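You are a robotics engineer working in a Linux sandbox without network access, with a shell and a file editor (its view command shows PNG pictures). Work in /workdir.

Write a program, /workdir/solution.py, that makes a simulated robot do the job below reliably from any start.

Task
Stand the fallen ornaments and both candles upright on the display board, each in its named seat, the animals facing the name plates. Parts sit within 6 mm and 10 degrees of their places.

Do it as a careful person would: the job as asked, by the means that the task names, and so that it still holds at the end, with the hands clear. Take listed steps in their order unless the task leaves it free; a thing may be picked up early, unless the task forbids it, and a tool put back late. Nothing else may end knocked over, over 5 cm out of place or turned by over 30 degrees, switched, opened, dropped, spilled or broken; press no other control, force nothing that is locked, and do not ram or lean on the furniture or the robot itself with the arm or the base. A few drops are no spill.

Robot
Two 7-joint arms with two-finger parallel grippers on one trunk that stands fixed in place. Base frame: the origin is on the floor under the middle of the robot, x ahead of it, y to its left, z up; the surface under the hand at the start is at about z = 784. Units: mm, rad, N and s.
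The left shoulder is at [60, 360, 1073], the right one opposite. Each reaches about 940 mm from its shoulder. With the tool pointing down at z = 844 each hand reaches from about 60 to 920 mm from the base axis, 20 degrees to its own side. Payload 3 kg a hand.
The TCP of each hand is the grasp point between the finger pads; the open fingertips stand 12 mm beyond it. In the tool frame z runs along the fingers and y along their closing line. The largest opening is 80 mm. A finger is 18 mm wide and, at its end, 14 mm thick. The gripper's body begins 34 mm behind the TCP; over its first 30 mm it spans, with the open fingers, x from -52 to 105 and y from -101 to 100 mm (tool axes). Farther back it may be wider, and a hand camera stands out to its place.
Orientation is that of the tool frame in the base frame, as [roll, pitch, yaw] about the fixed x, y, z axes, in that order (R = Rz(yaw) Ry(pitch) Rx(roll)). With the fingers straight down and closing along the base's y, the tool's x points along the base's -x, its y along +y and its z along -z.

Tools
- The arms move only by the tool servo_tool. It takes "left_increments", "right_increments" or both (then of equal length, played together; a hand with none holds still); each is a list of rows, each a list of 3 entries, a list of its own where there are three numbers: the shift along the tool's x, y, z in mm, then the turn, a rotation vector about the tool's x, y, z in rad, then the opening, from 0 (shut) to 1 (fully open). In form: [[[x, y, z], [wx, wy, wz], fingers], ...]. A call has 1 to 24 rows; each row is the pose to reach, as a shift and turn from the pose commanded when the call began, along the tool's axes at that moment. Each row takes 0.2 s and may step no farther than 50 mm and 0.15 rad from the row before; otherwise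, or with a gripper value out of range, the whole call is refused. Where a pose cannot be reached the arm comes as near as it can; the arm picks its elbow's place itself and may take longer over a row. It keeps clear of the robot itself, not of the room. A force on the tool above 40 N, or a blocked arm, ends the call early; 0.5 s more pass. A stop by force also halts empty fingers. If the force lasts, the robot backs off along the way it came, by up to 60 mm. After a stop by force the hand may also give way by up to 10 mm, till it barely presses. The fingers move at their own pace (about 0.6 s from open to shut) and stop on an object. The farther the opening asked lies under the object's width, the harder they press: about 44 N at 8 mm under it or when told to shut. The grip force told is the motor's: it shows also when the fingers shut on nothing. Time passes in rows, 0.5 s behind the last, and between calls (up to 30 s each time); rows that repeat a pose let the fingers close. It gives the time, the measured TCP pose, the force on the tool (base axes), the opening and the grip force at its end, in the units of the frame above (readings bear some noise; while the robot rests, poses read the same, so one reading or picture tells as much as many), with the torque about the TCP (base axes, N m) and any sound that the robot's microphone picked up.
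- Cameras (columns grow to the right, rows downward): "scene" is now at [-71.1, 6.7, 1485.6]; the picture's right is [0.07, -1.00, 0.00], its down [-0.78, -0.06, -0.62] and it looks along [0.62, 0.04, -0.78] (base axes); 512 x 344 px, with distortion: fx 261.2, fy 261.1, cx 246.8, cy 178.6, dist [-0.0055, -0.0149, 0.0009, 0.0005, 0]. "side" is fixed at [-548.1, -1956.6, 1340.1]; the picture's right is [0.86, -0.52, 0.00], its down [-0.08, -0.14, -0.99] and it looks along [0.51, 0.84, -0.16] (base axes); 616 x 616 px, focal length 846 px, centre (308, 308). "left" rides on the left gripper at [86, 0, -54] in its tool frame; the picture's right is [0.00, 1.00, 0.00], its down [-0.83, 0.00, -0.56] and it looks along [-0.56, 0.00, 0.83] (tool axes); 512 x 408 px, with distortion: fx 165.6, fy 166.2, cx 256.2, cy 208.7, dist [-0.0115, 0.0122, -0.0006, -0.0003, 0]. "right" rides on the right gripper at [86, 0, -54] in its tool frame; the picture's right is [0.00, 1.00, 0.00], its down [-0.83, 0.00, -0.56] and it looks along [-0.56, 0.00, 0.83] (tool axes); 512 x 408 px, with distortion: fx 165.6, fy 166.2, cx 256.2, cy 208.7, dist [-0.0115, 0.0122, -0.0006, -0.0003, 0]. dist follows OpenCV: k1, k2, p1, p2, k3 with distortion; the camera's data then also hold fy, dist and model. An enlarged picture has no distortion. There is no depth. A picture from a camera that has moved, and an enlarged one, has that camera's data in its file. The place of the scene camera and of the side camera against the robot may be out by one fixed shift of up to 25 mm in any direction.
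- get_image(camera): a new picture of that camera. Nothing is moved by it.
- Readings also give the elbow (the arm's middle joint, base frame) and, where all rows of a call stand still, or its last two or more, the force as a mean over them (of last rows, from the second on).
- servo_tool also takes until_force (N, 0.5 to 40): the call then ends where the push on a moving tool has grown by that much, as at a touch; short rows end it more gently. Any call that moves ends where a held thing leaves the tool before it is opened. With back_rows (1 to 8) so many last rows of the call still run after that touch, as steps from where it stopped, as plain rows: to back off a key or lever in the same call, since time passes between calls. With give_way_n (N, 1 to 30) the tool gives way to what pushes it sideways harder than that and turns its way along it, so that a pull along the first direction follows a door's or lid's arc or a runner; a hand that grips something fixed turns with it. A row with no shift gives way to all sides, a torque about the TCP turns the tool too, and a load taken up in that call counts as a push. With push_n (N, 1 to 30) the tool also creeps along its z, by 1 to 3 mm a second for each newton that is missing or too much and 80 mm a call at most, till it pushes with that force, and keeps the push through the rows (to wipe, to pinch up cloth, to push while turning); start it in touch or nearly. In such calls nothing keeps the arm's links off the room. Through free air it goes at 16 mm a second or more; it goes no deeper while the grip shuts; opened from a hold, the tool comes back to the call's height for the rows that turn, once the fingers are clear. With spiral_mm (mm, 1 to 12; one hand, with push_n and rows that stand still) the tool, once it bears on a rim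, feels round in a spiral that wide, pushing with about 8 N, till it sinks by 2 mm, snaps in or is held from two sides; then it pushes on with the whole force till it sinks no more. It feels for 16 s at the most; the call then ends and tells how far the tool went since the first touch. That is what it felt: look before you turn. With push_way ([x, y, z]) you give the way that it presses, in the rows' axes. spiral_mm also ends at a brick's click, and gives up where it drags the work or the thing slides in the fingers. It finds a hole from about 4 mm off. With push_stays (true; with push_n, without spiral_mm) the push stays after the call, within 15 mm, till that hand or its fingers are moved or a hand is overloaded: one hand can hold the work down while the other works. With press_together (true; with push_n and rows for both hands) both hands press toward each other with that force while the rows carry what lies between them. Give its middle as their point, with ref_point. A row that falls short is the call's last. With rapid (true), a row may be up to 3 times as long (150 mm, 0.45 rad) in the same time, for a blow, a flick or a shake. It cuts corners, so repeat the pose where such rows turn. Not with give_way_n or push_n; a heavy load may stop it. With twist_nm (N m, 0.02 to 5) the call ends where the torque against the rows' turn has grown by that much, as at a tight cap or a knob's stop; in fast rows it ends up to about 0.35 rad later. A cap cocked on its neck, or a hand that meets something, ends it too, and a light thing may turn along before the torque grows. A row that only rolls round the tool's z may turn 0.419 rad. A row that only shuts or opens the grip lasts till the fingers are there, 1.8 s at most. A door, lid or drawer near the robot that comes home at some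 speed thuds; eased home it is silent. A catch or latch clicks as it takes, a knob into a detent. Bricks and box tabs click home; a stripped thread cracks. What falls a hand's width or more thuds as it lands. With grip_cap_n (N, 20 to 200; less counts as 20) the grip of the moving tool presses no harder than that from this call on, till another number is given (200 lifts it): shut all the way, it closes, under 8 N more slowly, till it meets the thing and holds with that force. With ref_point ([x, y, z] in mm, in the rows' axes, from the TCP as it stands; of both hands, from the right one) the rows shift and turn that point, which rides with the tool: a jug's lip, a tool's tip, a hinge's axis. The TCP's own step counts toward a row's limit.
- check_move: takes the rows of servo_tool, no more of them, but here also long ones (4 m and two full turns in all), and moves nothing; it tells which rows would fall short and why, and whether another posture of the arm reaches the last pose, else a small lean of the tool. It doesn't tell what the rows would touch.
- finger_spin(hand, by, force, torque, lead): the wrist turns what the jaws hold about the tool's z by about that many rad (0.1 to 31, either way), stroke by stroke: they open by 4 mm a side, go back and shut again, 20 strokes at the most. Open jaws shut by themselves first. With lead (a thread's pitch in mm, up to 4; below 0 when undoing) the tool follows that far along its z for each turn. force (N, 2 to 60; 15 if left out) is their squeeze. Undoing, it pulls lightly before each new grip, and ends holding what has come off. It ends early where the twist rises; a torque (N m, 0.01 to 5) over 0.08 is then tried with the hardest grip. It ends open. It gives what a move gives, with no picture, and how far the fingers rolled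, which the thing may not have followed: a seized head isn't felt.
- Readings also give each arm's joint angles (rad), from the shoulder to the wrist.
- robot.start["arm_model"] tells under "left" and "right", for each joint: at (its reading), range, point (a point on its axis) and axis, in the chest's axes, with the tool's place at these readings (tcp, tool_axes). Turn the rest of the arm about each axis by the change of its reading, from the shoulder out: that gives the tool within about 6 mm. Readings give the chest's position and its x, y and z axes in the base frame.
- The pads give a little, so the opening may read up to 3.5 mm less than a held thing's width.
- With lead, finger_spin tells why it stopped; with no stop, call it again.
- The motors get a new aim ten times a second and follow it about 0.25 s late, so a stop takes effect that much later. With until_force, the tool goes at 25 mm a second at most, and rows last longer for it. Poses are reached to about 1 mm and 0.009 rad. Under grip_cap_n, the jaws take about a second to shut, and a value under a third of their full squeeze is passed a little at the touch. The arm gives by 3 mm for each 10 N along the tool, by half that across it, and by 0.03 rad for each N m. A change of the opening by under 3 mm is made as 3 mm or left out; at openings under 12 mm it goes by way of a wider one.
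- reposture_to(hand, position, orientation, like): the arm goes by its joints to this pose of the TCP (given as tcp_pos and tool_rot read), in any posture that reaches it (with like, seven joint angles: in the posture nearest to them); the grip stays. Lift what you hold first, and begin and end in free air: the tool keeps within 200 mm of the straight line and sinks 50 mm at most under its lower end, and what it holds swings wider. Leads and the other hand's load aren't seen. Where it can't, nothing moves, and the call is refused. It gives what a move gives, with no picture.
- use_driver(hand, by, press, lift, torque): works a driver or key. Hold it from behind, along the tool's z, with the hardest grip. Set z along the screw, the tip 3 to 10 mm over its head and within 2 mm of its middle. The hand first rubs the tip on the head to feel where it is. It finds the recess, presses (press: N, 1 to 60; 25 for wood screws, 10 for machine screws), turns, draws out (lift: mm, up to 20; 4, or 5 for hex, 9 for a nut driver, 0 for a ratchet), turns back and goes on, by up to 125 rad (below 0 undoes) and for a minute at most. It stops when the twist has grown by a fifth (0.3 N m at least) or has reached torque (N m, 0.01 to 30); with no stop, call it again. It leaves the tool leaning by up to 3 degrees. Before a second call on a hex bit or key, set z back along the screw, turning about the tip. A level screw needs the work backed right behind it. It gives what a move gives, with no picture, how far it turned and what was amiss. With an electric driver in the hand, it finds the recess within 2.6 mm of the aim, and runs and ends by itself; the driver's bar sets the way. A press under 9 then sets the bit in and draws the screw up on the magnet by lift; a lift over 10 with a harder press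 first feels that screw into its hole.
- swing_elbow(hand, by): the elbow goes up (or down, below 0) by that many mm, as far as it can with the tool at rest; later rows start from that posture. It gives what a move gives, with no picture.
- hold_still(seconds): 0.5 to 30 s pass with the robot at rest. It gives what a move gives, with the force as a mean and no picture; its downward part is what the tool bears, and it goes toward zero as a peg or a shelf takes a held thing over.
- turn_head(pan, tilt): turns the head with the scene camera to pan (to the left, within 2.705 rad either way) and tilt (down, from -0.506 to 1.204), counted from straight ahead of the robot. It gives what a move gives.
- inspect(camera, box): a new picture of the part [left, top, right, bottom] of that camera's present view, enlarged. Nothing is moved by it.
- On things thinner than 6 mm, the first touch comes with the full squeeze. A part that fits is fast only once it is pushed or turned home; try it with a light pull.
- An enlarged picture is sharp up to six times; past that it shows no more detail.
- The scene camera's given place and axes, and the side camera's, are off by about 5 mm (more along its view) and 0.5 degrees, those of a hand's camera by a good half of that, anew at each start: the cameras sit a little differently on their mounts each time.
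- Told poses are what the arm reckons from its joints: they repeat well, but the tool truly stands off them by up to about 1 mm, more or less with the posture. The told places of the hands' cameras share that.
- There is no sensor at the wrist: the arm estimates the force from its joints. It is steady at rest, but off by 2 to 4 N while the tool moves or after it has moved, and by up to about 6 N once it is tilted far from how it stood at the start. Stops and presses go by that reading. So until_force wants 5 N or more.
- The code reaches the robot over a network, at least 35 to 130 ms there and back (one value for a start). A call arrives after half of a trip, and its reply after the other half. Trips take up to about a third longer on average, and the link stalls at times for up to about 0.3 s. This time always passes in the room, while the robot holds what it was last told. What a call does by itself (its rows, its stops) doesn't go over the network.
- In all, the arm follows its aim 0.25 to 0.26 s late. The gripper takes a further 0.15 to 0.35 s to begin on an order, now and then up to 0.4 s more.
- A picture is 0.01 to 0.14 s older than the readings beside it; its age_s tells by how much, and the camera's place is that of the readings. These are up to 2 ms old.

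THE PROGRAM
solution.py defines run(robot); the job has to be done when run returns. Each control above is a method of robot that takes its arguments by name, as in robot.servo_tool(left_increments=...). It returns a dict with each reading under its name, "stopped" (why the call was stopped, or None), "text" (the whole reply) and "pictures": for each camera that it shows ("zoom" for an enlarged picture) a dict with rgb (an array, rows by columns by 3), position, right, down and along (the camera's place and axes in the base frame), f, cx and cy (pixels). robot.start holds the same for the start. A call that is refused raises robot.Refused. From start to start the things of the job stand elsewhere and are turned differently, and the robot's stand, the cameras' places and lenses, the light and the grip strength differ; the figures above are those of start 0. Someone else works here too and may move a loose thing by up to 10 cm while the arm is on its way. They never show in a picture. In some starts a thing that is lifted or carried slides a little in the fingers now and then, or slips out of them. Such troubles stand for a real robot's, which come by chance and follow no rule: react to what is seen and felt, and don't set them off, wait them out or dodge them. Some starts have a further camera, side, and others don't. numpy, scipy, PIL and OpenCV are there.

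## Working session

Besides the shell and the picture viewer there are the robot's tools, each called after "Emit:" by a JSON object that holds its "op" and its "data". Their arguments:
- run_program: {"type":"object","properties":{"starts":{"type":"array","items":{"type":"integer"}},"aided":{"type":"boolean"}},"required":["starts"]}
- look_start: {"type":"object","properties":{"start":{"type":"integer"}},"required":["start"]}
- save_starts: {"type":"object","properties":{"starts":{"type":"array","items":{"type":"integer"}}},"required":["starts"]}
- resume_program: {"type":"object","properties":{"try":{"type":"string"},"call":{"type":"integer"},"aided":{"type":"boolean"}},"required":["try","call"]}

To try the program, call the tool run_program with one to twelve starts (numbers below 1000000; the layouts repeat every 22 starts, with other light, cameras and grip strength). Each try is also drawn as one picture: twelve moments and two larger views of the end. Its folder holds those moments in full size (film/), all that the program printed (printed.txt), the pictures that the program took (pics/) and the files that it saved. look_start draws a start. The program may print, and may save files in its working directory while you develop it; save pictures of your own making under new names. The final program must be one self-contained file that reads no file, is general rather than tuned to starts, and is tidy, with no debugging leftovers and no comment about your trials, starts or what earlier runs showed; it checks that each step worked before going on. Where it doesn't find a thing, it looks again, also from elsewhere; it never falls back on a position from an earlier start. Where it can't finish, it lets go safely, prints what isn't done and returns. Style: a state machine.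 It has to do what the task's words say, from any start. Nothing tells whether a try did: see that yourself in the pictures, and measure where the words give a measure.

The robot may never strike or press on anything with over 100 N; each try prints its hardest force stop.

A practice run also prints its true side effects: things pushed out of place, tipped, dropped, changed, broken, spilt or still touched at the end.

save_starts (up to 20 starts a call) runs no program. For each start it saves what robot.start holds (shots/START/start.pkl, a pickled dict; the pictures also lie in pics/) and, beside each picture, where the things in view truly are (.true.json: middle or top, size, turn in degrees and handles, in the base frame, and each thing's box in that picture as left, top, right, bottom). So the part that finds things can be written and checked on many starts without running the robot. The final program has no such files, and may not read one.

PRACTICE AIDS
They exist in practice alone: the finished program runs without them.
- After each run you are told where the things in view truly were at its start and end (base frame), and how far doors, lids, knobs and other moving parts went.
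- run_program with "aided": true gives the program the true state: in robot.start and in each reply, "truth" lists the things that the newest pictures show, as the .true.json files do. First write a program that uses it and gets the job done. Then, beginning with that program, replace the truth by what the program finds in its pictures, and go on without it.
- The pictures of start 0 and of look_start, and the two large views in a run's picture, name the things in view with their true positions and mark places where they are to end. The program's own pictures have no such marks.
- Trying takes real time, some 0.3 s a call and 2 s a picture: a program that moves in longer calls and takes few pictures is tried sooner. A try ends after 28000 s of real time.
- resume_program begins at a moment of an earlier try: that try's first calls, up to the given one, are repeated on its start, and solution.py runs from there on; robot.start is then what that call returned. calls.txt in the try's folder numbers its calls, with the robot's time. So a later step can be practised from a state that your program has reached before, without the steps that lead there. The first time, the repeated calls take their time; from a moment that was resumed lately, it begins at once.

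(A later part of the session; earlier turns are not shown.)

```bash
cd /workdir && cp -r src /tmp/src_bak_049 && PYTHONPATH=tools python3 - <<'E'
from sub import *
sub('src/70_plans.py','''def mutual_gaps(one, other, relative, fine=False):''','''def fingertip_poses(spots):
    """Tool poses that rest the lowest edge of the shut fingertips on one of the spots."""
    attitudes = list(itertools.product(range(0, 360, 15), (10, 25, 40, 50, 60, 70), range(0, 360, 90)))
    tools = np.array([hanging((0, 0, 0), yaw, lean) @ pose(turn(Z, roll)) for yaw, lean, roll in attitudes])
    corners = apply(tools, [(x, y, FINGERTIP) for x in (-9, 9) for y in (-14, 14)])
    edges = [tip[np.argsort(tip[:, 2])[:2]].mean(0) for tip in corners]
    return np.array([shifted(tool, spot - edge) for spot in spots for tool, edge in zip(tools, edges)])


def plan_drag(cell, thing):
    """A reach that sets the fingertips on top of a thing, to draw it along the table to a place with more room."""
    obstacles, balls = cell.obstacles(without=thing), thing.balls
    others = Obstacles([(cell.room, *box) for box in FURNITURE[1:]], cell.screens(thing))
    pulls = np.array([turn(Z, yaw) @ X * DRAG_LENGTH for yaw in range(0, 360, 30)])
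    places, halfway = (np.array([shifted(thing.pose, pull * part) for pull in pulls]) for part in (1, 0.4))
    headroom = others.ball_gap(np.array([[(*(thing.centre + pull + Z * 110), 0)] for pull in (0 * X, *pulls)]))
    costs = crowding(headroom[1:] - headroom[0], 15, DRAG_LENGTH) + edge_costs(cell, thing.shape, places)
    for frames in (halfway, places):
        costs[others.ball_gap(move_balls(frames, thing.shape.balls)) < min(5, others.ball_gap(balls[None])[0])] = np.inf
    tops = balls[:, :3] + Z * balls[:, 3:]
    ridge = tops[tops[:, 2] > tops[:, 2].max() - 2.5]
    ends = np.unravel_index(cdist(ridge, ridge).argmax(), (len(ridge),) * 2)
    tools = fingertip_poses([(*(ridge[ends[0], :2] * part + ridge[ends[1], :2] * (1 - part)), tops[:, 2].max()) for part in (0.5, 0.2, 0.8)])
    everything = cell.obstacles()
    tolls = crowding(obstacles.hand_gap(tools, 0), 4, 15) + crowding(everything.hand_gap(shifted(tools, Z * 6), 0), 1, 4)
    tools, tolls = tools[np.isfinite(tolls)], tolls[np.isfinite(tolls)]
    for number in np.argsort(costs)[:min(3, np.isfinite(costs).sum()) * bool(len(tools))]:
        pull = pulls[number]
        ways = np.stack([shifted(tools, shift) for shift in (Z * HOVER + pull / 2, pull, pull / 2, Z * 15, 0 * Z)], 1)
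        totals = tolls + crowding(clearance(obstacles, ways, 0), 4, 15)
        found = [next(reaches(hand, ways, totals, cell.obstacles(hand, parked=True)), None) for hand in cell.hands.values()]
        if any(found):
            reach = min(filter(None, found), key=lambda one: one.cost)
            reach.place, reach.purpose = places[number], "drag"
            return reach
    return None


def mutual_gaps(one, other, relative, fine=False):''')
sub('src/70_plans.py','''STANDING_HEADROOM, LONGEST_DROP = 6.0, 10.0
''','''STANDING_HEADROOM, LONGEST_DROP, DRAG_LENGTH = 6.0, 10.0, 60.0
''')
E
sed -i "s/    return 'c' if plan_pick(c,t,CLEAR) else '#'/    return 'c' if plan_pick(c,t,CLEAR) else 'd' if plan_drag(c,t) else '#'/" dev/wallmap.py
cat > dev/w1.py <<'E'
exec(open('/workdir/dev/wall.py').read().split("if __name__")[0])
c=wall_cell(); t=c.things[5]; lay(c,t,892,222,-60)
t0=time.time(); r=plan_drag(c,t); print(time.time()-t0)
print(r.hand.name,r.cost,r.goal,(r.place-t.pose)[:3,3],r.joints)
E
tools/run.sh dev/w1.py
```

```text
0.8567698001861572
left 1.8335323562439454 [[  0.3    0.5    0.81 879.2 ]
 [  0.17  -0.87   0.47 212.99]
 [  0.94   0.    -0.34 848.86]
 [  0.     0.     0.     1.  ]] [-51.96 -30.     0.  ] [[ 0.48  0.89 -0.25  1.42 -1.67  0.68 -0.86]
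 [ 0.53  0.93 -0.26  1.47 -1.71  0.72 -0.75]
 [ 0.48  0.99 -0.25  1.37 -1.69  0.68 -0.8 ]
 [ 0.43  1.02 -0.24  1.27 -1.66  0.65 -0.88]
 [ 0.42  1.05 -0.24  1.25 -1.67  0.65 -0.86]]
```

```bash
cd /workdir && (tools/run.sh dev/wallmap.py map 5 1 > /tmp/m5.txt 2>&1 &) ; timeout 570 tools/run.sh dev/wallmap.py map 3 1 > /tmp/m3.txt 2>&1; sleep 20; cat /tmp/m5.txt /tmp/m3.txt
```

```text
candle rows x, columns y 0..360, per cell yaws 0..300
1 895 d..d.. c..c.. c..c.. #..d.. #..#.. ...... #..#..
1 870 cccccc cccccc cccccc ddcddd ..d..d ...... .#....
1 845 cccccc cccccc cccccc cccdcc ...... ...... ......
1 820 cccccc cccccc cccccc cccccc .d..d. ...... ......
1 770 cccccc cccccc cccccc cccccc cccccc d..d.. dddddd
bad 6 of 127 160
spray rows x, columns y 0..360, per cell yaws 0..300
1 895 d..d.. d..d.. d..d.. d..d.. #..#.. ...... ......
1 870 dccdcc dccdcc ddcddc dddddc ..d..d ...... .#..#.
1 845 dccdcc dccdcc dccdcc ddcddc ..d.dd ...... ......
1 820 dccccc cccccc cccccc cdccdc .d..d. ...... ..#..#
1 770 cccccc cccccc cccccc cdcccc cdcccc d..d.. ..d..d
bad 6 of 127 145
```

```bash
cd /workdir && PYTHONPATH=tools python3 - <<'E'
from sub import *
import re
s=open('src/70_plans.py').read()
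a=s.index('def fingertip_poses'); b=s.index('def mutual_gaps')
s=s[:a]+s[b:]
s+='''

def fingertip_poses(balls):
    """Tool poses that rest the lowest edge of the shut fingertips on the ridge of a thing with these balls."""
    tops = balls[:, :3] + Z * balls[:, 3:]
    ridge = tops[tops[:, 2] > tops[:, 2].max() - 2.5]
    first, last = ridge[list(divmod(cdist(ridge, ridge).argmax(), len(ridge)))]
    attitudes = itertools.product(range(0, 360, 15), (10, 25, 40, 50, 60, 70), range(0, 360, 90))
    tools = np.array([hanging((0, 0, 0), yaw, lean) @ pose(turn(Z, roll)) for yaw, lean, roll in attitudes])
    corners = apply(tools, [(x, y, FINGERTIP) for x in (-9, 9) for y in (-14, 14)])
    tools[:, :3, 3] = [-tip[np.argsort(tip[:, 2])[:2]].mean(0) for tip in corners]
    return np.vstack([shifted(tools, (*(first + part * (last - first))[:2], tops[:, 2].max())) for part in (0.5, 0.25, 0.75)])


def freeing_pulls(cell, thing):
    """Shifts along the table that give a hand more room over the thing, the best first."""
    others = Obstacles([(cell.room, *box) for box in FURNITURE[1:]], cell.screens(thing))
    pulls = np.array([turn(Z, yaw) @ X * DRAG_LENGTH for yaw in range(0, 360, 30)])
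    overhead = others.ball_gap(np.array([[(*(thing.centre + pull + Z * 110), 0)] for pull in (0 * X, *pulls)]))
    costs = crowding(overhead[1:] - overhead[0], 15, DRAG_LENGTH)
    for part in (0.4, 1):
        places = np.array([shifted(thing.pose, pull * part) for pull in pulls])
        costs += edge_costs(cell, thing.shape, places)
        costs[others.ball_gap(move_balls(places, thing.shape.balls)) < min(5, others.ball_gap(thing.balls[None])[0])] = np.inf
    return pulls[np.argsort(costs)[:np.isfinite(costs).sum()]]


def plan_drag(cell, thing):
    """A reach that sets the fingertips on a thing that cannot be gripped where it lies, to draw it to the reach's place."""
    obstacles, tools = cell.obstacles(without=thing), fingertip_poses(thing.balls)
    tools = tools[(obstacles.hand_gap(tools, 0) > 4) & (cell.obstacles().hand_gap(shifted(tools, Z * 6), 0) > 1)]
    for pull in freeing_pulls(cell, thing)[:3] if len(tools) and not plan_pick(cell, thing, ("clear",)) else ():
        ways = np.stack([shifted(tools, shift) for shift in (Z * HOVER + pull / 2, pull, pull / 2, Z * 15, 0 * Z)], 1)
        costs = crowding(clearance(obstacles, ways, 0), 4, 15)
        found = [next(reaches(hand, ways, costs, cell.obstacles(hand, parked=True)), None) for hand in cell.hands.values()]
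        if any(found):
            reach = min(filter(None, found), key=lambda one: one.cost)
            reach.place = shifted(thing.pose, pull)
            return reach
    return None
'''
open('src/70_plans.py','w').write(s)
sub('src/80_skills.py','''def sits_in(cell, seat, frame):''','''def drag_out(thing, reach, views):
    """Presses lightly on top of the thing with the shut fingers and draws it along the table to the reach's place."""
    hand, centre, pull = reach.hand, thing.centre, (reach.place - thing.pose)[:3, 3]
    hand.other.park()
    hand.open(0)
    reach.enter()
    views.insert(0, zoom_on(hand.cell.cameras[hand.name], thing.shape, thing.pose))
    locate(hand.cell, thing, views)
    if np.linalg.norm(thing.centre - centre) > 5:
        raise Trouble(f"the {thing.name} is not where it was")
    thing.picks["drag"] += 1
    if hand.line(shifted(reach.goal, Z * 15), 6, PULL_N) or not 1.5 < hand.feel(shifted(reach.goal, -Z * 9), 2) < 16:
        raise Trouble(f"the {hand.name} hand did not meet the top of the {thing.name}")
    hand.line(shifted(hand.tool, -Z * DRAG_PRESS))
    touched = hand.tool
    hand.line(shifted(touched, pull), 4, DRAG_N)
    thing.pose = shifted(thing.pose, (hand.tool - touched)[:3, 3] * (1, 1, 0))
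    hand.line(reach.entry, 6, PULL_N)


def sits_in(cell, seat, frame):''')
sub('src/80_skills.py','''RIM_HEIGHT = 4.7
''','''RIM_HEIGHT = 4.7
DRAG_PRESS, DRAG_N = 2.0, 25.0
''')
sub('src/90_job.py','''WAYS_TO_SEAT, LAY, CLEAR, SHIFT = ("seat", "stand", "pass"), ("lay",), ("clear",), ("shift",)''','''WAYS_TO_SEAT, LAY, CLEAR, SHIFT, DRAG = ("seat", "stand", "pass"), ("lay",), ("clear",), ("shift",), ("drag",)''')
sub('src/90_job.py','''(due, CLEAR, 1), (self.hindering(able, due), CLEAR, 2),''','''(due, CLEAR, 1), (due, DRAG, 4), (self.hindering(able, due), CLEAR, 2),''')
sub('src/90_job.py','''            self.reach, self.replans = plan_pick(self.cell, self.thing, self.purposes), 0
            if self.reach:
                return self.pick
''','''            dragging, self.replans = self.purposes == DRAG, 0
            self.reach = plan_drag(self.cell, self.thing) if dragging else plan_pick(self.cell, self.thing, self.purposes)
            if self.reach:
                return self.drag if dragging else self.pick
''')
sub('src/90_job.py','''    def lift(self):''','''    def drag(self):
        drag_out(self.thing, self.reach, self.views)
        return self.recover

    def lift(self):''')
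sub('dev/trace.py',"'align survey choose pick shift lift","'align survey choose pick shift drag lift")
sub('dev/trace.py',"in('pick','place','pass_on')","in('pick','place','pass_on','drag')")
E
tools/run.sh dev/w1.py; sed -n 230,330p <(cat src/64_survey.py src/66_search.py); grep -n "def shifted" -A6 src/10_geometry.py
```

```text
1.3312265872955322
left 1.7525241628380415 [[  0.3    0.5    0.81 881.05]
 [  0.17  -0.87   0.47 213.66]
 [  0.94   0.    -0.34 848.86]
 [  0.     0.     0.     1.  ]] [-51.96 -30.     0.  ] [[ 0.48  0.9  -0.25  1.41 -1.67  0.67 -0.86]
 [ 0.53  0.93 -0.26  1.46 -1.71  0.71 -0.75]
 [ 0.48  0.99 -0.25  1.36 -1.69  0.68 -0.8 ]
 [ 0.42  1.03 -0.24  1.26 -1.65  0.65 -0.89]
 [ 0.42  1.06 -0.24  1.24 -1.66  0.65 -0.87]]
        if any(thing.pose is None for thing in missing):
            hand.other.park()
            reach = plan_look(hand, apply(cell.room, [(x, y, 0)]), 330)
            if reach:
                reach.enter()
                view = cell.cameras[hand.name].look([(*apply(cell.room, (x, y, 0)), 220)])
                for thing in missing:
                    if thing.pose is None:
                        search(cell, thing, view)
    for thing in missing:
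        if thing.pose is None:
            thing.setbacks, thing.misses = thing.setbacks + 3, []


def survey(cell):
    """Brings the places of all things up to date, with both hands out of the way."""
    cell.park_hands()
    view = overview(cell)
    board_stays(cell, view)
    for thing in cell.placed():
        confirm(cell, thing, view)
    for thing in sorted(cell.things, key=lambda thing: SEARCH_ORDER.index(thing.name)):
        if thing.pose is None:
            search(cell, thing, view)
    for thing in cell.things:
        watch_seat(cell, thing, view)
    spot_freshener(cell, view)
    sweep(cell, [thing for thing in cell.things if thing.pose is None and thing.setbacks < MOST_SETBACKS])


def locate(cell, thing, views):
    """Fits a thing that rests somewhere to the views, the newest first. Older ones count as far as that one bears them out."""
    shape, screens = thing.shape, cell.screens(thing)
    frames = [fit_resting(shape, thing.pose, views[:1], screens, reaches) for reaches in (NEAR_SEARCH, WIDE_SEARCH)]
    frames += [fit_resting(shape, nearest(seat.poses(cell.board), thing.pose), views[:1], screens)
               for seat in cell.free_seats(thing) if difference(seat.poses(cell.board)[0], thing.pose)[0] < 40]
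    found = [(agreement(shape, frame, views[0], screens), frame) for frame in frames]
    if max(score for score, _ in found) < GOOD:
        toward_head = unit(cell.cameras["scene"].frame[:3, 3] - thing.centre)
        frames = [fit_resting(shape, shifted(thing.pose, toward_head * depth), views[:1], screens, WIDE_SEARCH)
                  for depth in (18, 36, -18)]
        found += [(agreement(shape, frame, views[0], screens) - 0.1, frame) for frame in frames]
    if max(score for score, _ in found) < GOOD and not shape.leafy:
        score, frame = identify(cell, thing, views[0], thing.centre)
        found.append((score - 0.1, frame))
    score, frame = max(found, key=lambda one: one[0])
    if score < (SURE if shape.leafy and not is_upright(frame) else DOUBTFUL):
        thing.misses += [] if shape.leafy else [thing.centre]
        thing.pose = thing.seat = None
        search(cell, thing, views[0].camera.look())
        raise Trouble(f"the {thing.name} is not where it was")
    for count in range(len(views), 1, -1):
        joint = [fit_resting(shape, guess, views[:count], screens, reaches)
                 for guess, reaches in ((thing.pose, NEAR_SEARCH), (frame, NEAR_SEARCH), (frame, WIDE_SEARCH))]
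        scores = np.array([[agreement(shape, one, view, screens) for view in views[:count]] for one in joint])
        best = scores.sum(1).argmax()
        if scores[best, 0] > score - 0.06:
            frame = joint[best]
            break
    thing.pose = right_way_round(shape, frame, views, screens)


def examine(cell, thing):
    """Takes a close look at the thing with a hand's camera, and another if that leaves doubt. Returns the views."""
    shape = thing.shape
    cell.park_hands()
    wide = shape.leafy and cell.cameras["scene"].look([(*apply(thing.pose, Z * shape.sign_centre[2]), 300)])
    views = [zoom_on(cell.cameras["scene"], shape, thing.pose)]
    hands = sorted(cell.hands.values(), key=lambda hand: np.linalg.norm(hand.arm.shoulder - thing.centre))
    for _ in range(2):
        eyes = [view.eye for view in views]
        reach = next(filter(None, (plan_look(hand, shape.landmarks(thing.pose), 200, eyes, thing) for hand in hands)), None)
        if reach:
            reach.hand.other.park()
            reach.enter()
            views.insert(0, zoom_on(cell.cameras[reach.hand.name], shape, thing.pose))
        locate(cell, thing, views)
        if wide:
            thing.pose = best_foliage(shape, thing.pose, wide)[1]
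        if not reach or agreement(shape, thing.pose, views[0], cell.screens(thing)) > FAIR:
            break
    return views
81:def shifted(frame, shift):
82-    """The frame moved along the base axes."""
83-    return pose(None, shift) @ frame
84-
85-
86-def backed(tool, distance):
87-    """The tool drawn back along its fingers."""
```

```bash
cd /workdir && python3 - <<'E'
import json,glob
for n in range(22):
    f=glob.glob(f'shots/{n}/**/*scene*.true.json',recursive=True)
    if not f: print(n,'none'); continue
    d=json.load(open(f[0])); T=d if isinstance(d,list) else d.get('things',d)
    out=[]
    for t in T:
        nm=t['name']
        for key in ('panda','rhino','lion','tiger','gold candle','spray','freshener','flower pot'):
            if key in nm:
                p=t.get('centre') or t.get('middle') or t.get('top')
                out.append(f"{key[-6:]}({p[0]:.0f},{p[1]:.0f}|{t.get('yaw',t.get('turn'))})")
    print(n,' '.join(out))
E
```

```text
0 spray(678,117|-84.0) panda(678,1|-1.0) rhino(680,-116|-170.0) candle(834,128|-79.0) candle(795,-38|-87.0) lion(674,228|7.0) tiger(858,-136|158.0) er pot(763,-325|-104.0)
1 spray(673,214|-86.0) panda(670,99|-3.0) rhino(668,-19|-172.0) candle(840,207|-89.0) candle(813,97|-61.0) lion(673,326|5.0) tiger(852,-15|171.0) er pot(763,-225|-104.0)
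2 spray(681,213|-84.0) panda(680,98|-1.0) rhino(681,-20|-171.0) candle(822,230|-84.0) candle(816,81|-113.0) lion(678,325|6.0) tiger(851,-22|164.0) er pot(763,-225|-104.0)
3 spray(679,190|-85.0) panda(677,75|-2.0) rhino(677,-43|-171.0) candle(833,207|-86.0) candle(809,63|-107.0) lion(677,302|6.0) tiger(852,-46|165.0) er pot(763,-225|-104.0)
4 spray(675,187|-84.0) panda(675,72|-1.0) rhino(677,-45|-170.0) candle(823,206|-110.0) candle(830,116|-69.0) lion(671,299|7.0) tiger(862,-24|156.0) er pot(763,-225|-104.0)
5 spray(677,185|-84.0) panda(677,70|-1.0) rhino(678,-48|-171.0) candle(841,238|-116.0) candle(798,65|-94.0) lion(674,297|6.0) tiger(869,-29|165.0) er pot(763,-225|-104.0)
6 spray(674,191|-85.0) panda(672,75|-2.0) rhino(671,-42|-172.0) candle(824,162|-88.0) candle(812,79|-52.0) lion(672,303|6.0) tiger(855,-24|174.0) er pot(763,-225|-104.0)
7 spray(678,211|-84.0) panda(678,95|-1.0) rhino(680,-22|-170.0) candle(812,201|-95.0) candle(821,89|-62.0) lion(674,322|7.0) tiger(855,-26|148.0) er pot(763,-225|-104.0)
8 spray(673,205|-86.0) panda(670,90|-3.0) rhino(668,-28|-172.0) candle(800,203|-98.0) candle(798,73|-65.0) lion(672,317|5.0) tiger(870,-36|157.0) er pot(763,-225|-104.0)
9 spray(674,191|-85.0) panda(672,75|-2.0) rhino(671,-42|-172.0) candle(816,171|-53.0) candle(815,79|-92.0) lion(672,302|6.0) tiger(851,-45|159.0) er pot(763,-225|-104.0)
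10 spray(674,212|-86.0) panda(670,97|-3.0) rhino(668,-20|-172.0) candle(834,201|-110.0) candle(820,112|-51.0) lion(673,324|5.0) tiger(863,-28|175.0) er pot(763,-225|-104.0)
11 spray(674,191|-85.0) panda(672,75|-2.0) rhino(671,-42|-172.0) candle(802,240|-54.0) candle(813,67|-100.0) lion(672,302|6.0) tiger(860,-46|169.0) er pot(763,-225|-104.0)
12 spray(674,41|-85.0) panda(672,-75|-2.0) rhino(671,-192|-172.0) candle(813,4|-55.0) candle(792,-79|-85.0) lion(672,152|6.0) tiger(863,-181|155.0) er pot(763,-375|-104.0) shener(867,165|None) spray(885,165|None) shener(857,164|None) shener(877,165|-89.0)
13 spray(676,73|-84.0) panda(676,-42|-1.0) rhino(677,-159|-171.0) candle(825,90|-53.0) candle(797,-65|-86.0) lion(673,185|6.0) tiger(852,-157|168.0) er pot(763,-375|-104.0) shener(889,217|None) spray(906,220|None) shener(879,216|None) shener(899,219|-80.0)
14 spray(679,197|-86.0) panda(675,82|-3.0) rhino(672,-35|-173.0) candle(815,262|-74.0) candle(817,109|-73.0) lion(679,309|5.0) tiger(864,-30|154.0) er pot(763,-225|-104.0)
15 spray(674,191|-85.0) panda(672,75|-2.0) rhino(671,-42|-172.0) candle(806,221|-82.0) candle(801,108|-96.0) lion(672,302|6.0) tiger(857,9|174.0) er pot(763,-225|-104.0)
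16 spray(674,191|-85.0) panda(672,75|-2.0) rhino(671,-42|-172.0) candle(824,199|-89.0) candle(816,75|-74.0) lion(672,302|6.0) tiger(852,-52|171.0) er pot(763,-225|-104.0)
17 spray(681,198|-86.0) panda(677,83|-3.0) rhino(674,-34|-173.0) candle(839,149|-82.0) candle(811,63|-82.0) lion(681,310|5.0) tiger(860,-35|162.0) er pot(763,-225|-104.0)
18 spray(674,141|-85.0) panda(672,25|-2.0) rhino(671,-92|-172.0) candle(836,146|-91.0) candle(792,58|-86.0) lion(672,252|6.0) tiger(872,-87|167.0) er pot(763,-275|-104.0)
19 spray(682,238|-85.0) panda(680,123|-2.0) rhino(679,5|-172.0) candle(806,238|-84.0) candle(793,157|-89.0) lion(681,350|6.0) tiger(853,14|168.0) er pot(763,-175|-104.0)
20 spray(674,41|-85.0) panda(672,-75|-2.0) rhino(671,-192|-172.0) candle(823,64|-65.0) candle(786,-62|-86.0) lion(672,152|6.0) tiger(857,-184|163.0) er pot(763,-375|-104.0)
21 spray(674,191|-85.0) panda(672,75|-2.0) rhino(671,-42|-172.0) candle(828,243|-49.0) candle(799,116|-87.0) lion(672,302|6.0) tiger(868,-25|154.0) er pot(763,-225|-104.0)
```

```bash
cd /workdir && cat > dev/push.py <<'E'

# ---- experiment: the robot itself drags a thing into a tight place, then has to get it out again
import os
START=int(os.getcwd().split('start')[-1].split('_')[0])
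PLAN={3:('candle',(),[(897,222)]),5:('candle',(),[(897,238)]),0:('candle',(),[(897,185)]),14:('candle',(),[(890,262)]),
      7:('spray',('candle',),[(895,150)]),12:('spray',('candle',),[(890,30)]),
      1:('tiger',('candle',),[(870,220)]),4:('panda',('candle',),[(890,170)]),13:('lion',('candle',),[(800,80),(890,90)]),2:('rhino',('candle',),[(760,60),(885,180)])}
def only(j,names,things=None):
    for t in j.cell.things: t.setbacks=0 if (t in things if things else t.name in names) else 99
    state=j.survey
    while state and state!=j.finish:
        try: state=state()
        except Trouble as e:
            print(f"{state.__name__}: {e}"); j.troubles+=1
            if j.thing and state!=j.recover: j.thing.setbacks+=1; j.load_troubles+=1
            state=j.recover if j.troubles<25 else None
def run(robot):
    global freeing_pulls,plan_pick
    j=Job(robot); c=j.cell; name,first,targets=PLAN[START]
    try:
        j.align(); j.survey()
        if first: only(j,first)
        t=max([t for t in c.placed() if t.name==name],key=lambda t:t.centre[1]); fp,pp=freeing_pulls,plan_pick
        for target in targets:
            for n in range(7):
                try:
                    t.setbacks=0; j.survey(); j.thing=t; j.views=examine(c,t)
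                    pull=np.r_[target-t.centre[:2],0]; d=np.linalg.norm(pull); log('PUSH',t.centre.round(),six(t.pose).round(),d.round())
                    if d<7: break
                    freeing_pulls=lambda *a:np.array([pull*min(1,60/d),pull*min(.7,35/d)]); plan_pick=lambda *a:None
                    j.reach=plan_drag(c,t); freeing_pulls,plan_pick=fp,pp
                    if not j.reach: log('PUSH no plan'); break
                    log('   tool',j.reach.hand.name,j.reach.goal[:3,2],j.reach.goal[:3,1]); j.drag()
                except Trouble as e: log('PUSH trouble',e)
                j.recover()
        log('PUSH done; can be gripped:',bool(t.pose is not None and plan_pick(c,t,CLEAR))); t.picks.clear()
        only(j,(),[t]); j.finish()
    finally: dump(c); log('end',CALLS[0],len(REC),c.readings['time_s'],time.time()-T0,time.process_time())
_line=Hand.line
def line(s,target,step=25.,touch=None):
    r=_line(s,target,step,touch)
    if TAG[0].startswith('drag'): log('      line',CALLS[0],r,s.tool[:3,3].round(1),(s.tool-target)[:3,3].round(1),s.reading('contact_force'))
    return r
Hand.line=line
E
tools/build.sh dev/record.py dev/trace.py dev/push.py; (tools/run.sh dev/wallmap.py map 6 1,2 > /tmp/m6.txt 2>&1 &)
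```

```text
2919 /workdir/solution.py
```

Emit:
{"op": "run_program", "data": {"starts": [3,5,0,14,7,12,1,4], "aided": true}}

```text
start 3: the program ran to its end; ended at 215 s after 131 calls; force stops 0; side effects: none; picture: runs/050_start3/film.png
truly, at the start (base frame, mm): room spray bottle middle [679.0, 190.0, 806.0], turned -85.0 degrees; toy panda middle [677.0, 75.0, 807.0], turned -2.0 degrees; toy rhino middle [677.0, -43.0, 809.0], turned -171.0 degrees; gold candle middle [833.0, 207.0, 809.0], turned -86.0 degrees; gold candle middle [809.0, 63.0, 815.0], turned -107.0 degrees; toy lion middle [677.0, 302.0, 803.0], turned 6.0 degrees; toy tiger middle [852.0, -46.0, 801.0], turned 165.0 degrees; artificial flower pot middle [763.0, -225.0, 877.0], turned -104.0 degrees; display board middle [518.0, 65.0, 792.0], turned -90.0 degrees; lighter trigger middle [472.0, 893.0, 794.0], slid to -0.0 (shut 0.0, open 7.0); candle snuffer middle [537.0, 709.0, 802.0], turned -88.0 degrees; gas lighter middle [475.0, 863.0, 794.0], turned -90.0 degrees
truly, at the end (base frame, mm): room spray bottle middle [679.0, 190.0, 806.0], turned -85.0 degrees; toy panda middle [677.0, 75.0, 807.0], turned -2.0 degrees; toy rhino middle [677.0, -43.0, 809.0], turned -171.0 degrees; gold candle middle [895.0, 223.0, 809.0], turned -85.0 degrees; gold candle middle [809.0, 63.0, 815.0], turned -107.0 degrees; toy lion middle [677.0, 302.0, 803.0], turned 6.0 degrees; toy tiger middle [852.0, -46.0, 801.0], turned 165.0 degrees; artificial flower pot middle [763.0, -225.0, 877.0], turned -104.0 degrees
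truly, parts that move: lighter trigger slides from 0 (shut) to 7 (open) mm: -0 at the start, -0 to -0 on the way, -0 at the end; air freshener lid turns from 0 (shut) to 92 (open) degrees: -0 at the start, -0 to -0 on the way, -0 at the end; air freshener lid catch slides from 0 (shut) to 4 (open) mm: -0 at the start, -0 to -0 on the way, -0 at the end; spray button slides from 0 (shut) to 2 (open) mm: -0 at the start, -0 to -0 on the way, -0 at the end; socket switch turns from -6 (shut) to 6 (open) degrees: -6 at the start, -6 to -6 on the way, -6 at the end; air freshener switch slides from 0 (shut) to 14 (open) mm: 0 at the start, 0 to 0 on the way, 0 at the end; small spray bottle trigger turns from 0 (shut) to 20 (open) degrees: -0 at the start, -0 to -0 on the way, -0 at the end
Not done: panda, rhino, lion, spray, candle, candle, tiger, pot

start 5: the program crashed; ended at 410 s after 301 calls; force stops 0; side effects: none; picture: runs/050_start5/film.png
truly, at the start (base frame, mm): room spray bottle middle [677.0, 185.0, 806.0], turned -84.0 degrees; toy panda middle [677.0, 70.0, 807.0], turned -1.0 degrees; toy rhino middle [678.0, -48.0, 809.0], turned -171.0 degrees; gold candle middle [841.0, 238.0, 809.0], turned -116.0 degrees; gold candle middle [798.0, 65.0, 815.0], turned -94.0 degrees; toy lion middle [674.0, 297.0, 803.0], turned 6.0 degrees; toy tiger middle [869.0, -29.0, 801.0], turned 165.0 degrees; artificial flower pot middle [763.0, -225.0, 877.0], turned -104.0 degrees; lighter trigger middle [472.0, 893.0, 794.0], slid to -0.0 (shut 0.0, open 7.0); candle snuffer middle [537.0, 708.0, 802.0], turned -88.0 degrees; gas lighter middle [475.0, 862.0, 794.0], turned -90.0 degrees; display board middle [518.0, 65.0, 792.0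], turned -90.0 degrees
truly, at the end (base frame, mm): room spray bottle middle [677.0, 185.0, 806.0], turned -84.0 degrees; toy panda middle [677.0, 70.0, 807.0], turned -1.0 degrees; toy rhino middle [678.0, -48.0, 809.0], turned -171.0 degrees; gold candle middle [841.0, 238.0, 809.0], turned -116.0 degrees; gold candle middle [798.0, 65.0, 815.0], turned -94.0 degrees; toy lion middle [674.0, 297.0, 803.0], turned 6.0 degrees; toy tiger middle [869.0, -29.0, 801.0], turned 165.0 degrees; artificial flower pot middle [763.0, -225.0, 877.0], turned -104.0 degrees
truly, parts that move: lighter trigger slides from 0 (shut) to 7 (open) mm: -0 at the start, -0 to -0 on the way, -0 at the end; air freshener lid turns from 0 (shut) to 92 (open) degrees: -0 at the start, -0 to -0 on the way, -0 at the end; socket switch turns from -6 (shut) to 6 (open) degrees: -6 at the start, -6 to -6 on the way, -6 at the end; small spray bottle trigger turns from 0 (shut) to 20 (open) degrees: -0 at the start, -0 to -0 on the way, -0 at the end
Traceback (most recent call last):
  File "solution.py", line 2902, in run
    t.setbacks=0; j.survey(); j.thing=t; j.views=examine(c,t)
                                                 ~~~~~~~^^^^^
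  File "solution.py", line 2044, in examine
    views = [zoom_on(cell.cameras["scene"], shape, thing.pose)]
             ~~~~~~~^^^^^^^^^^^^^^^^^^^^^^^^^^^^^^^^^^^^^^^^^^
  File "solution.py", line 1865, in zoom_on
    view = camera.look([(*apply(frame, Z * 40), 100) if pot_alone else (*apply(frame, shape.centre), shape.radius + 35)])
                                                                         ~~~~~^^^^^^^^^^^^^^^^^^^^^
  File "solution.py", line 77, in apply
    moved = np.atleast_2d(points) @ np.swapaxes(frames[..., :3, :3], -1, -2) + frames[..., None, :3, 3]
                                                ~~~~~~^^^^^^^^^^^^^
TypeError: 'NoneType' object is not subscriptable

start 0: the program crashed; ended at 221 s after 136 calls; force stops 0; side effects: none; picture: runs/050_start0/film.png
truly, at the start (base frame, mm): room spray bottle middle [678.0, 117.0, 806.0], turned -84.0 degrees; toy panda middle [678.0, 1.0, 807.0], turned -1.0 degrees; toy rhino middle [680.0, -116.0, 809.0], turned -170.0 degrees; gold candle middle [834.0, 128.0, 809.0], turned -79.0 degrees; gold candle middle [795.0, -38.0, 815.0], turned -87.0 degrees; toy lion middle [674.0, 228.0, 803.0], turned 7.0 degrees; toy tiger middle [858.0, -136.0, 801.0], turned 158.0 degrees; artificial flower pot middle [763.0, -325.0, 877.0], turned -104.0 degrees; lighter trigger middle [472.0, 793.0, 794.0], slid to -0.0 (shut 0.0, open 7.0); gas lighter middle [475.0, 762.0, 794.0], turned -90.0 degrees; candle snuffer middle [537.0, 608.0, 802.0], turned -88.0 degrees; display board middle [518.0, -35.0, 792.0], turned -90.0 degrees; sponge middle [615.0, 760.0, 800.0]
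truly, at the end (base frame, mm): room spray bottle middle [678.0, 117.0, 806.0], turned -84.0 degrees; toy panda middle [678.0, 1.0, 807.0], turned -1.0 degrees; toy rhino middle [680.0, -116.0, 809.0], turned -170.0 degrees; gold candle middle [834.0, 128.0, 809.0], turned -79.0 degrees; gold candle middle [795.0, -38.0, 815.0], turned -87.0 degrees; toy lion middle [674.0, 228.0, 803.0], turned 7.0 degrees; toy tiger middle [858.0, -136.0, 801.0], turned 158.0 degrees; artificial flower pot middle [763.0, -325.0, 877.0], turned -104.0 degrees; candle snuffer middle [537.0, 608.0, 802.0], turned -88.0 degrees
truly, parts that move: lighter trigger slides from 0 (shut) to 7 (open) mm: -0 at the start, -0 to -0 on the way, -0 at the end; air freshener lid turns from 0 (shut) to 92 (open) degrees: -0 at the start, -0 to -0 on the way, -0 at the end; socket switch turns from -6 (shut) to 6 (open) degrees: -6 at the start, -6 to -6 on the way, -6 at the end; small spray bottle trigger turns from 0 (shut) to 20 (open) degrees: -0 at the start, -0 to -0 on the way, -0 at the end
Traceback (most recent call last):
  File "solution.py", line 2902, in run
    t.setbacks=0; j.survey(); j.thing=t; j.views=examine(c,t)
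                                                 ~~~~~~~^^^^^
  File "solution.py", line 2044, in examine
    views = [zoom_on(cell.cameras["scene"], shape, thing.pose)]
             ~~~~~~~^^^^^^^^^^^^^^^^^^^^^^^^^^^^^^^^^^^^^^^^^^
  File "solution.py", line 1865, in zoom_on
    view = camera.look([(*apply(frame, Z * 40), 100) if pot_alone else (*apply(frame, shape.centre), shape.radius + 35)])
                                                                         ~~~~~^^^^^^^^^^^^^^^^^^^^^
  File "solution.py", line 77, in apply
    moved = np.atleast_2d(points) @ np.swapaxes(frames[..., :3, :3], -1, -2) + frames[..., None, :3, 3]
                                                ~~~~~~^^^^^^^^^^^^^
TypeError: 'NoneType' object is not subscriptable

start 14: the program crashed; ended at 257 s after 177 calls; force stops 0; side effects: none; picture: runs/050_start14/film.png
truly, at the start (base frame, mm): room spray bottle middle [679.0, 197.0, 806.0], turned -86.0 degrees; toy panda middle [675.0, 82.0, 807.0], turned -3.0 degrees; toy rhino middle [672.0, -35.0, 809.0], turned -173.0 degrees; gold candle middle [815.0, 262.0, 809.0], turned -74.0 degrees; gold candle middle [817.0, 109.0, 815.0], turned -73.0 degrees; toy lion middle [679.0, 309.0, 803.0], turned 5.0 degrees; toy tiger middle [864.0, -30.0, 801.0], turned 154.0 degrees; artificial flower pot middle [763.0, -225.0, 877.0], turned -104.0 degrees; lighter trigger middle [472.0, 893.0, 794.0], slid to -0.0 (shut 0.0, open 7.0); candle snuffer middle [537.0, 708.0, 802.0], turned -88.0 degrees; gas lighter middle [475.0, 862.0, 794.0], turned -90.0 degrees; display board middle [518.0, 65.0, 792.0], turned -90.0 degrees
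truly, at the end (base frame, mm): room spray bottle middle [679.0, 197.0, 806.0], turned -86.0 degrees; toy panda middle [675.0, 82.0, 807.0], turned -3.0 degrees; toy rhino middle [672.0, -35.0, 809.0], turned -173.0 degrees; gold candle middle [815.0, 262.0, 809.0], turned -74.0 degrees; gold candle middle [817.0, 109.0, 815.0], turned -73.0 degrees; toy lion middle [679.0, 309.0, 803.0], turned 5.0 degrees; toy tiger middle [864.0, -30.0, 801.0], turned 154.0 degrees; artificial flower pot middle [763.0, -225.0, 877.0], turned -104.0 degrees
truly, parts that move: lighter trigger slides from 0 (shut) to 7 (open) mm: -0 at the start, -0 to -0 on the way, -0 at the end; air freshener lid turns from 0 (shut) to 92 (open) degrees: -0 at the start, -0 to -0 on the way, -0 at the end; socket switch turns from -6 (shut) to 6 (open) degrees: -6 at the start, -6 to -6 on the way, -6 at the end
Traceback (most recent call last):
  File "solution.py", line 2902, in run
    t.setbacks=0; j.survey(); j.thing=t; j.views=examine(c,t)
                                                 ~~~~~~~^^^^^
  File "solution.py", line 2044, in examine
    views = [zoom_on(cell.cameras["scene"], shape, thing.pose)]
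             ~~~~~~~^^^^^^^^^^^^^^^^^^^^^^^^^^^^^^^^^^^^^^^^^^
  File "solution.py", line 1865, in zoom_on
    view = camera.look([(*apply(frame, Z * 40), 100) if pot_alone else (*apply(frame, shape.centre), shape.radius + 35)])
                                                                         ~~~~~^^^^^^^^^^^^^^^^^^^^^
  File "solution.py", line 77, in apply
    moved = np.atleast_2d(points) @ np.swapaxes(frames[..., :3, :3], -1, -2) + frames[..., None, :3, 3]
                                                ~~~~~~^^^^^^^^^^^^^
TypeError: 'NoneType' object is not subscriptable

start 7: the program ran to its end; ended at 614 s after 376 calls; force stops 0; side effects: none; picture: runs/050_start7/film.png
truly, at the start (base frame, mm): room spray bottle middle [678.0, 211.0, 806.0], turned -84.0 degrees; toy panda middle [678.0, 95.0, 807.0], turned -1.0 degrees; toy rhino middle [680.0, -22.0, 809.0], turned -170.0 degrees; gold candle middle [812.0, 201.0, 809.0], turned -95.0 degrees; gold candle middle [821.0, 89.0, 815.0], turned -62.0 degrees; toy lion middle [674.0, 322.0, 803.0], turned 7.0 degrees; toy tiger middle [855.0, -26.0, 801.0], turned 148.0 degrees; artificial flower pot middle [763.0, -225.0, 877.0], turned -104.0 degrees; lighter trigger middle [472.0, 893.0, 794.0], slid to -0.0 (shut 0.0, open 7.0); candle snuffer middle [537.0, 708.0, 802.0], turned -88.0 degrees; gas lighter middle [475.0, 862.0, 794.0], turned -90.0 degrees; display board middle [518.0, 65.0, 792.0], turned -90.0 degrees
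truly, at the end (base frame, mm): room spray bottle middle [529.0, 353.0, 849.0], turned 90.0 degrees; toy panda middle [826.0, 53.0, 807.0], turned -13.0 degrees; toy rhino middle [800.0, -59.0, 809.0], turned 175.0 degrees; gold candle middle [529.0, 23.0, 826.0], turned -85.0 degrees; gold candle middle [529.0, 106.0, 826.0], turned -61.0 degrees; toy lion middle [869.0, 276.0, 803.0], turned -4.0 degrees; toy tiger middle [921.0, -60.0, 801.0], turned 97.0 degrees; artificial flower pot middle [763.0, -225.0, 877.0], turned -104.0 degrees
truly, parts that move: lighter trigger slides from 0 (shut) to 7 (open) mm: -0 at the start, -0 to -0 on the way, -0 at the end; air freshener lid turns from 0 (shut) to 92 (open) degrees: -0 at the start, -0 to -0 on the way, -0 at the end; socket switch turns from -6 (shut) to 6 (open) degrees: -6 at the start, -6 to -6 on the way, -6 at the end; small spray bottle trigger turns from 0 (shut) to 20 (open) degrees: -0 at the start, -0 to -0 on the way, -0 at the end
the candle stands in its seat
the candle stands in its seat
the spray stands in its seat
Not done: panda, rhino, lion, tiger, pot

start 12: the program ran to its end; ended at 737 s after 423 calls; force stops 2, the hardest at 40 N; side effects: none; picture: runs/050_start12/film.png
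truly, at the start (base frame, mm): room spray bottle middle [674.0, 41.0, 806.0], turned -85.0 degrees; toy panda middle [672.0, -75.0, 807.0], turned -2.0 degrees; toy rhino middle [671.0, -192.0, 809.0], turned -172.0 degrees; gold candle middle [813.0, 4.0, 809.0], turned -55.0 degrees; gold candle middle [792.0, -79.0, 815.0], turned -85.0 degrees; toy lion middle [672.0, 152.0, 803.0], turned 6.0 degrees; toy tiger middle [863.0, -181.0, 801.0], turned 155.0 degrees; artificial flower pot middle [763.0, -375.0, 877.0], turned -104.0 degrees; air freshener lid catch middle [867.0, 165.0, 992.0], slid to -0.0 (shut 0.0, open 4.0); spray button middle [885.0, 165.0, 996.0], slid to -0.0 (shut 0.0, open 2.0); air freshener lid middle [857.0, 164.0, 892.0], turned to -0.0 degrees (shut 0.0, open 92.0); air freshener middle [877.0, 165.0, 890.0], turned -89.0 degrees; refill can middle [881.0, 164.0, 867.0], turned -82.0 degrees; flat tray middle [672.0, -20.0, 788.0], turned -90.0 degrees; display board middle [518.0, -85.0, 792.0], turned -90.0 degrees
truly, at the end (base frame, mm): room spray bottle middle [529.0, 203.0, 849.0], turned 90.0 degrees; toy panda middle [813.0, -84.0, 807.0], turned -2.0 degrees; toy rhino middle [812.0, -200.0, 809.0], turned -173.0 degrees; gold candle middle [529.0, -44.0, 826.0], turned 125.0 degrees; gold candle middle [529.0, -127.0, 826.0], turned -85.0 degrees; toy lion middle [810.0, 143.0, 803.0], turned 6.0 degrees; toy tiger middle [922.0, -187.0, 801.0], turned 95.0 degrees; artificial flower pot middle [763.0, -375.0, 877.0], turned -104.0 degrees; candle snuffer middle [537.0, 558.0, 802.0], turned -88.0 degrees
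truly, parts that move: air freshener lid catch slides from 0 (shut) to 4 (open) mm: -0 at the start, -0 to -0 on the way, -0 at the end; spray button slides from 0 (shut) to 2 (open) mm: -0 at the start, -0 to -0 on the way, -0 at the end; air freshener lid turns from 0 (shut) to 92 (open) degrees: -0 at the start, -0 to -0 on the way, -0 at the end; socket switch turns from -6 (shut) to 6 (open) degrees: -6 at the start, -6 to -6 on the way, -6 at the end; air freshener switch slides from 0 (shut) to 14 (open) mm: -0 at the start, -0 to -0 on the way, -0 at the end
the candle stands in its seat
the candle stands in its seat
place: no clear way for the left hand
the spray stands in its seat
Not done: panda, rhino, lion, tiger, pot

start 1: the program ran to its end; ended at 651 s after 383 calls; force stops 0; side effects: none; picture: runs/050_start1/film.png
truly, at the start (base frame, mm): room spray bottle middle [673.0, 214.0, 806.0], turned -86.0 degrees; toy panda middle [670.0, 99.0, 807.0], turned -3.0 degrees; toy rhino middle [668.0, -19.0, 809.0], turned -172.0 degrees; gold candle middle [840.0, 207.0, 809.0], turned -89.0 degrees; gold candle middle [813.0, 97.0, 815.0], turned -61.0 degrees; toy lion middle [673.0, 326.0, 803.0], turned 5.0 degrees; toy tiger middle [852.0, -15.0, 801.0], turned 171.0 degrees; artificial flower pot middle [763.0, -225.0, 877.0], turned -104.0 degrees; display board middle [518.0, 65.0, 792.0], turned -90.0 degrees; lighter trigger middle [472.0, 893.0, 794.0], slid to -0.0 (shut 0.0, open 7.0); gas lighter middle [475.0, 862.0, 794.0], turned -90.0 degrees; candle snuffer middle [537.0, 708.0, 802.0], turned -88.0 degrees; top desk drawer middle [389.0, 816.0, 647.0], slid to 0.0 (shut 0.0, open 360.0); flat tray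 middle [671.0, 153.0, 788.0], turned -91.0 degrees
truly, at the end (base frame, mm): room spray bottle middle [674.0, 213.0, 806.0], turned -86.0 degrees; toy panda middle [671.0, 98.0, 807.0], turned -3.0 degrees; toy rhino middle [669.0, -19.0, 809.0], turned -172.0 degrees; gold candle middle [530.0, 23.0, 826.0], turned -54.0 degrees; gold candle middle [529.0, 106.0, 826.0], turned -1.0 degrees; toy lion middle [673.0, 325.0, 803.0], turned 5.0 degrees; toy tiger middle [521.0, -134.0, 825.0], turned -179.0 degrees; artificial flower pot middle [763.0, -225.0, 877.0], turned -104.0 degrees
truly, parts that move: lighter trigger slides from 0 (shut) to 7 (open) mm: -0 at the start, -0 to -0 on the way, -0 at the end; top desk drawer slides from 0 (shut) to 360 (open) mm: 0 at the start, 0 to 0 on the way, 0 at the end; air freshener lid turns from 0 (shut) to 92 (open) degrees: -0 at the start, -0 to -0 on the way, -0 at the end; air freshener lid catch slides from 0 (shut) to 4 (open) mm: -0 at the start, -0 to -0 on the way, -0 at the end; socket switch turns from -6 (shut) to 6 (open) degrees: -6 at the start, -6 to -6 on the way, -6 at the end; air freshener switch slides from 0 (shut) to 14 (open) mm: 0 at the start, 0 to 0 on the way, 0 at the end; small spray bottle trigger turns from 0 (shut) to 20 (open) degrees: -0 at the start, -0 to -0 on the way, -0 at the end
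the candle stands in its seat
the candle stands in its seat
pick: the left hand met something on its way to the tiger
the tiger stands in its seat
Not done: panda, rhino, lion, spray, pot

start 4: the program ran to its end; ended at 919 s after 520 calls; force stops 0; side effects: none; picture: runs/050_start4/film.png
truly, at the start (base frame, mm): room spray bottle middle [675.0, 187.0, 806.0], turned -84.0 degrees; toy panda middle [675.0, 72.0, 807.0], turned -1.0 degrees; toy rhino middle [677.0, -45.0, 809.0], turned -170.0 degrees; gold candle middle [823.0, 206.0, 809.0], turned -110.0 degrees; gold candle middle [830.0, 116.0, 815.0], turned -69.0 degrees; toy lion middle [671.0, 299.0, 803.0], turned 7.0 degrees; toy tiger middle [862.0, -24.0, 801.0], turned 156.0 degrees; artificial flower pot middle [763.0, -225.0, 877.0], turned -104.0 degrees; display board middle [518.0, 65.0, 792.0], turned -90.0 degrees; flat tray middle [674.0, 126.0, 788.0], turned -89.0 degrees; lighter trigger middle [472.0, 893.0, 794.0], slid to -0.0 (shut 0.0, open 7.0); candle snuffer middle [537.0, 708.0, 802.0], turned -88.0 degrees; gas lighter middle [475.0, 862.0, 794.0], turned -90.0 degrees
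truly, at the end (base frame, mm): room spray bottle middle [673.0, 195.0, 806.0], turned -75.0 degrees; toy panda middle [516.0, 272.0, 823.0], turned 180.0 degrees; toy rhino middle [678.0, -46.0, 809.0], turned -170.0 degrees; gold candle middle [529.0, 23.0, 826.0], turned -3.0 degrees; gold candle middle [528.0, 106.0, 826.0], turned -69.0 degrees; toy lion middle [671.0, 298.0, 803.0], turned 7.0 degrees; toy tiger middle [862.0, -24.0, 801.0], turned 156.0 degrees; artificial flower pot middle [763.0, -225.0, 877.0], turned -104.0 degrees
truly, parts that move: lighter trigger slides from 0 (shut) to 7 (open) mm: -0 at the start, -0 to -0 on the way, -0 at the end; air freshener lid turns from 0 (shut) to 92 (open) degrees: -0 at the start, -0 to -0 on the way, -0 at the end; socket switch turns from -6 (shut) to 6 (open) degrees: -6 at the start, -6 to -6 on the way, -6 at the end; small spray bottle trigger turns from 0 (shut) to 20 (open) degrees: -0 at the start, -0 to -0 on the way, -0 at the end; spray button slides from 0 (shut) to 2 (open) mm: -0 at the start, -0 to -0 on the way, -0 at the end
the candle stands in its seat
the candle stands in its seat
choose: the panda is not where it was
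choose: the panda is not where it was
the panda stands in its seat
Not done: rhino, lion, spray, tiger, pot
```

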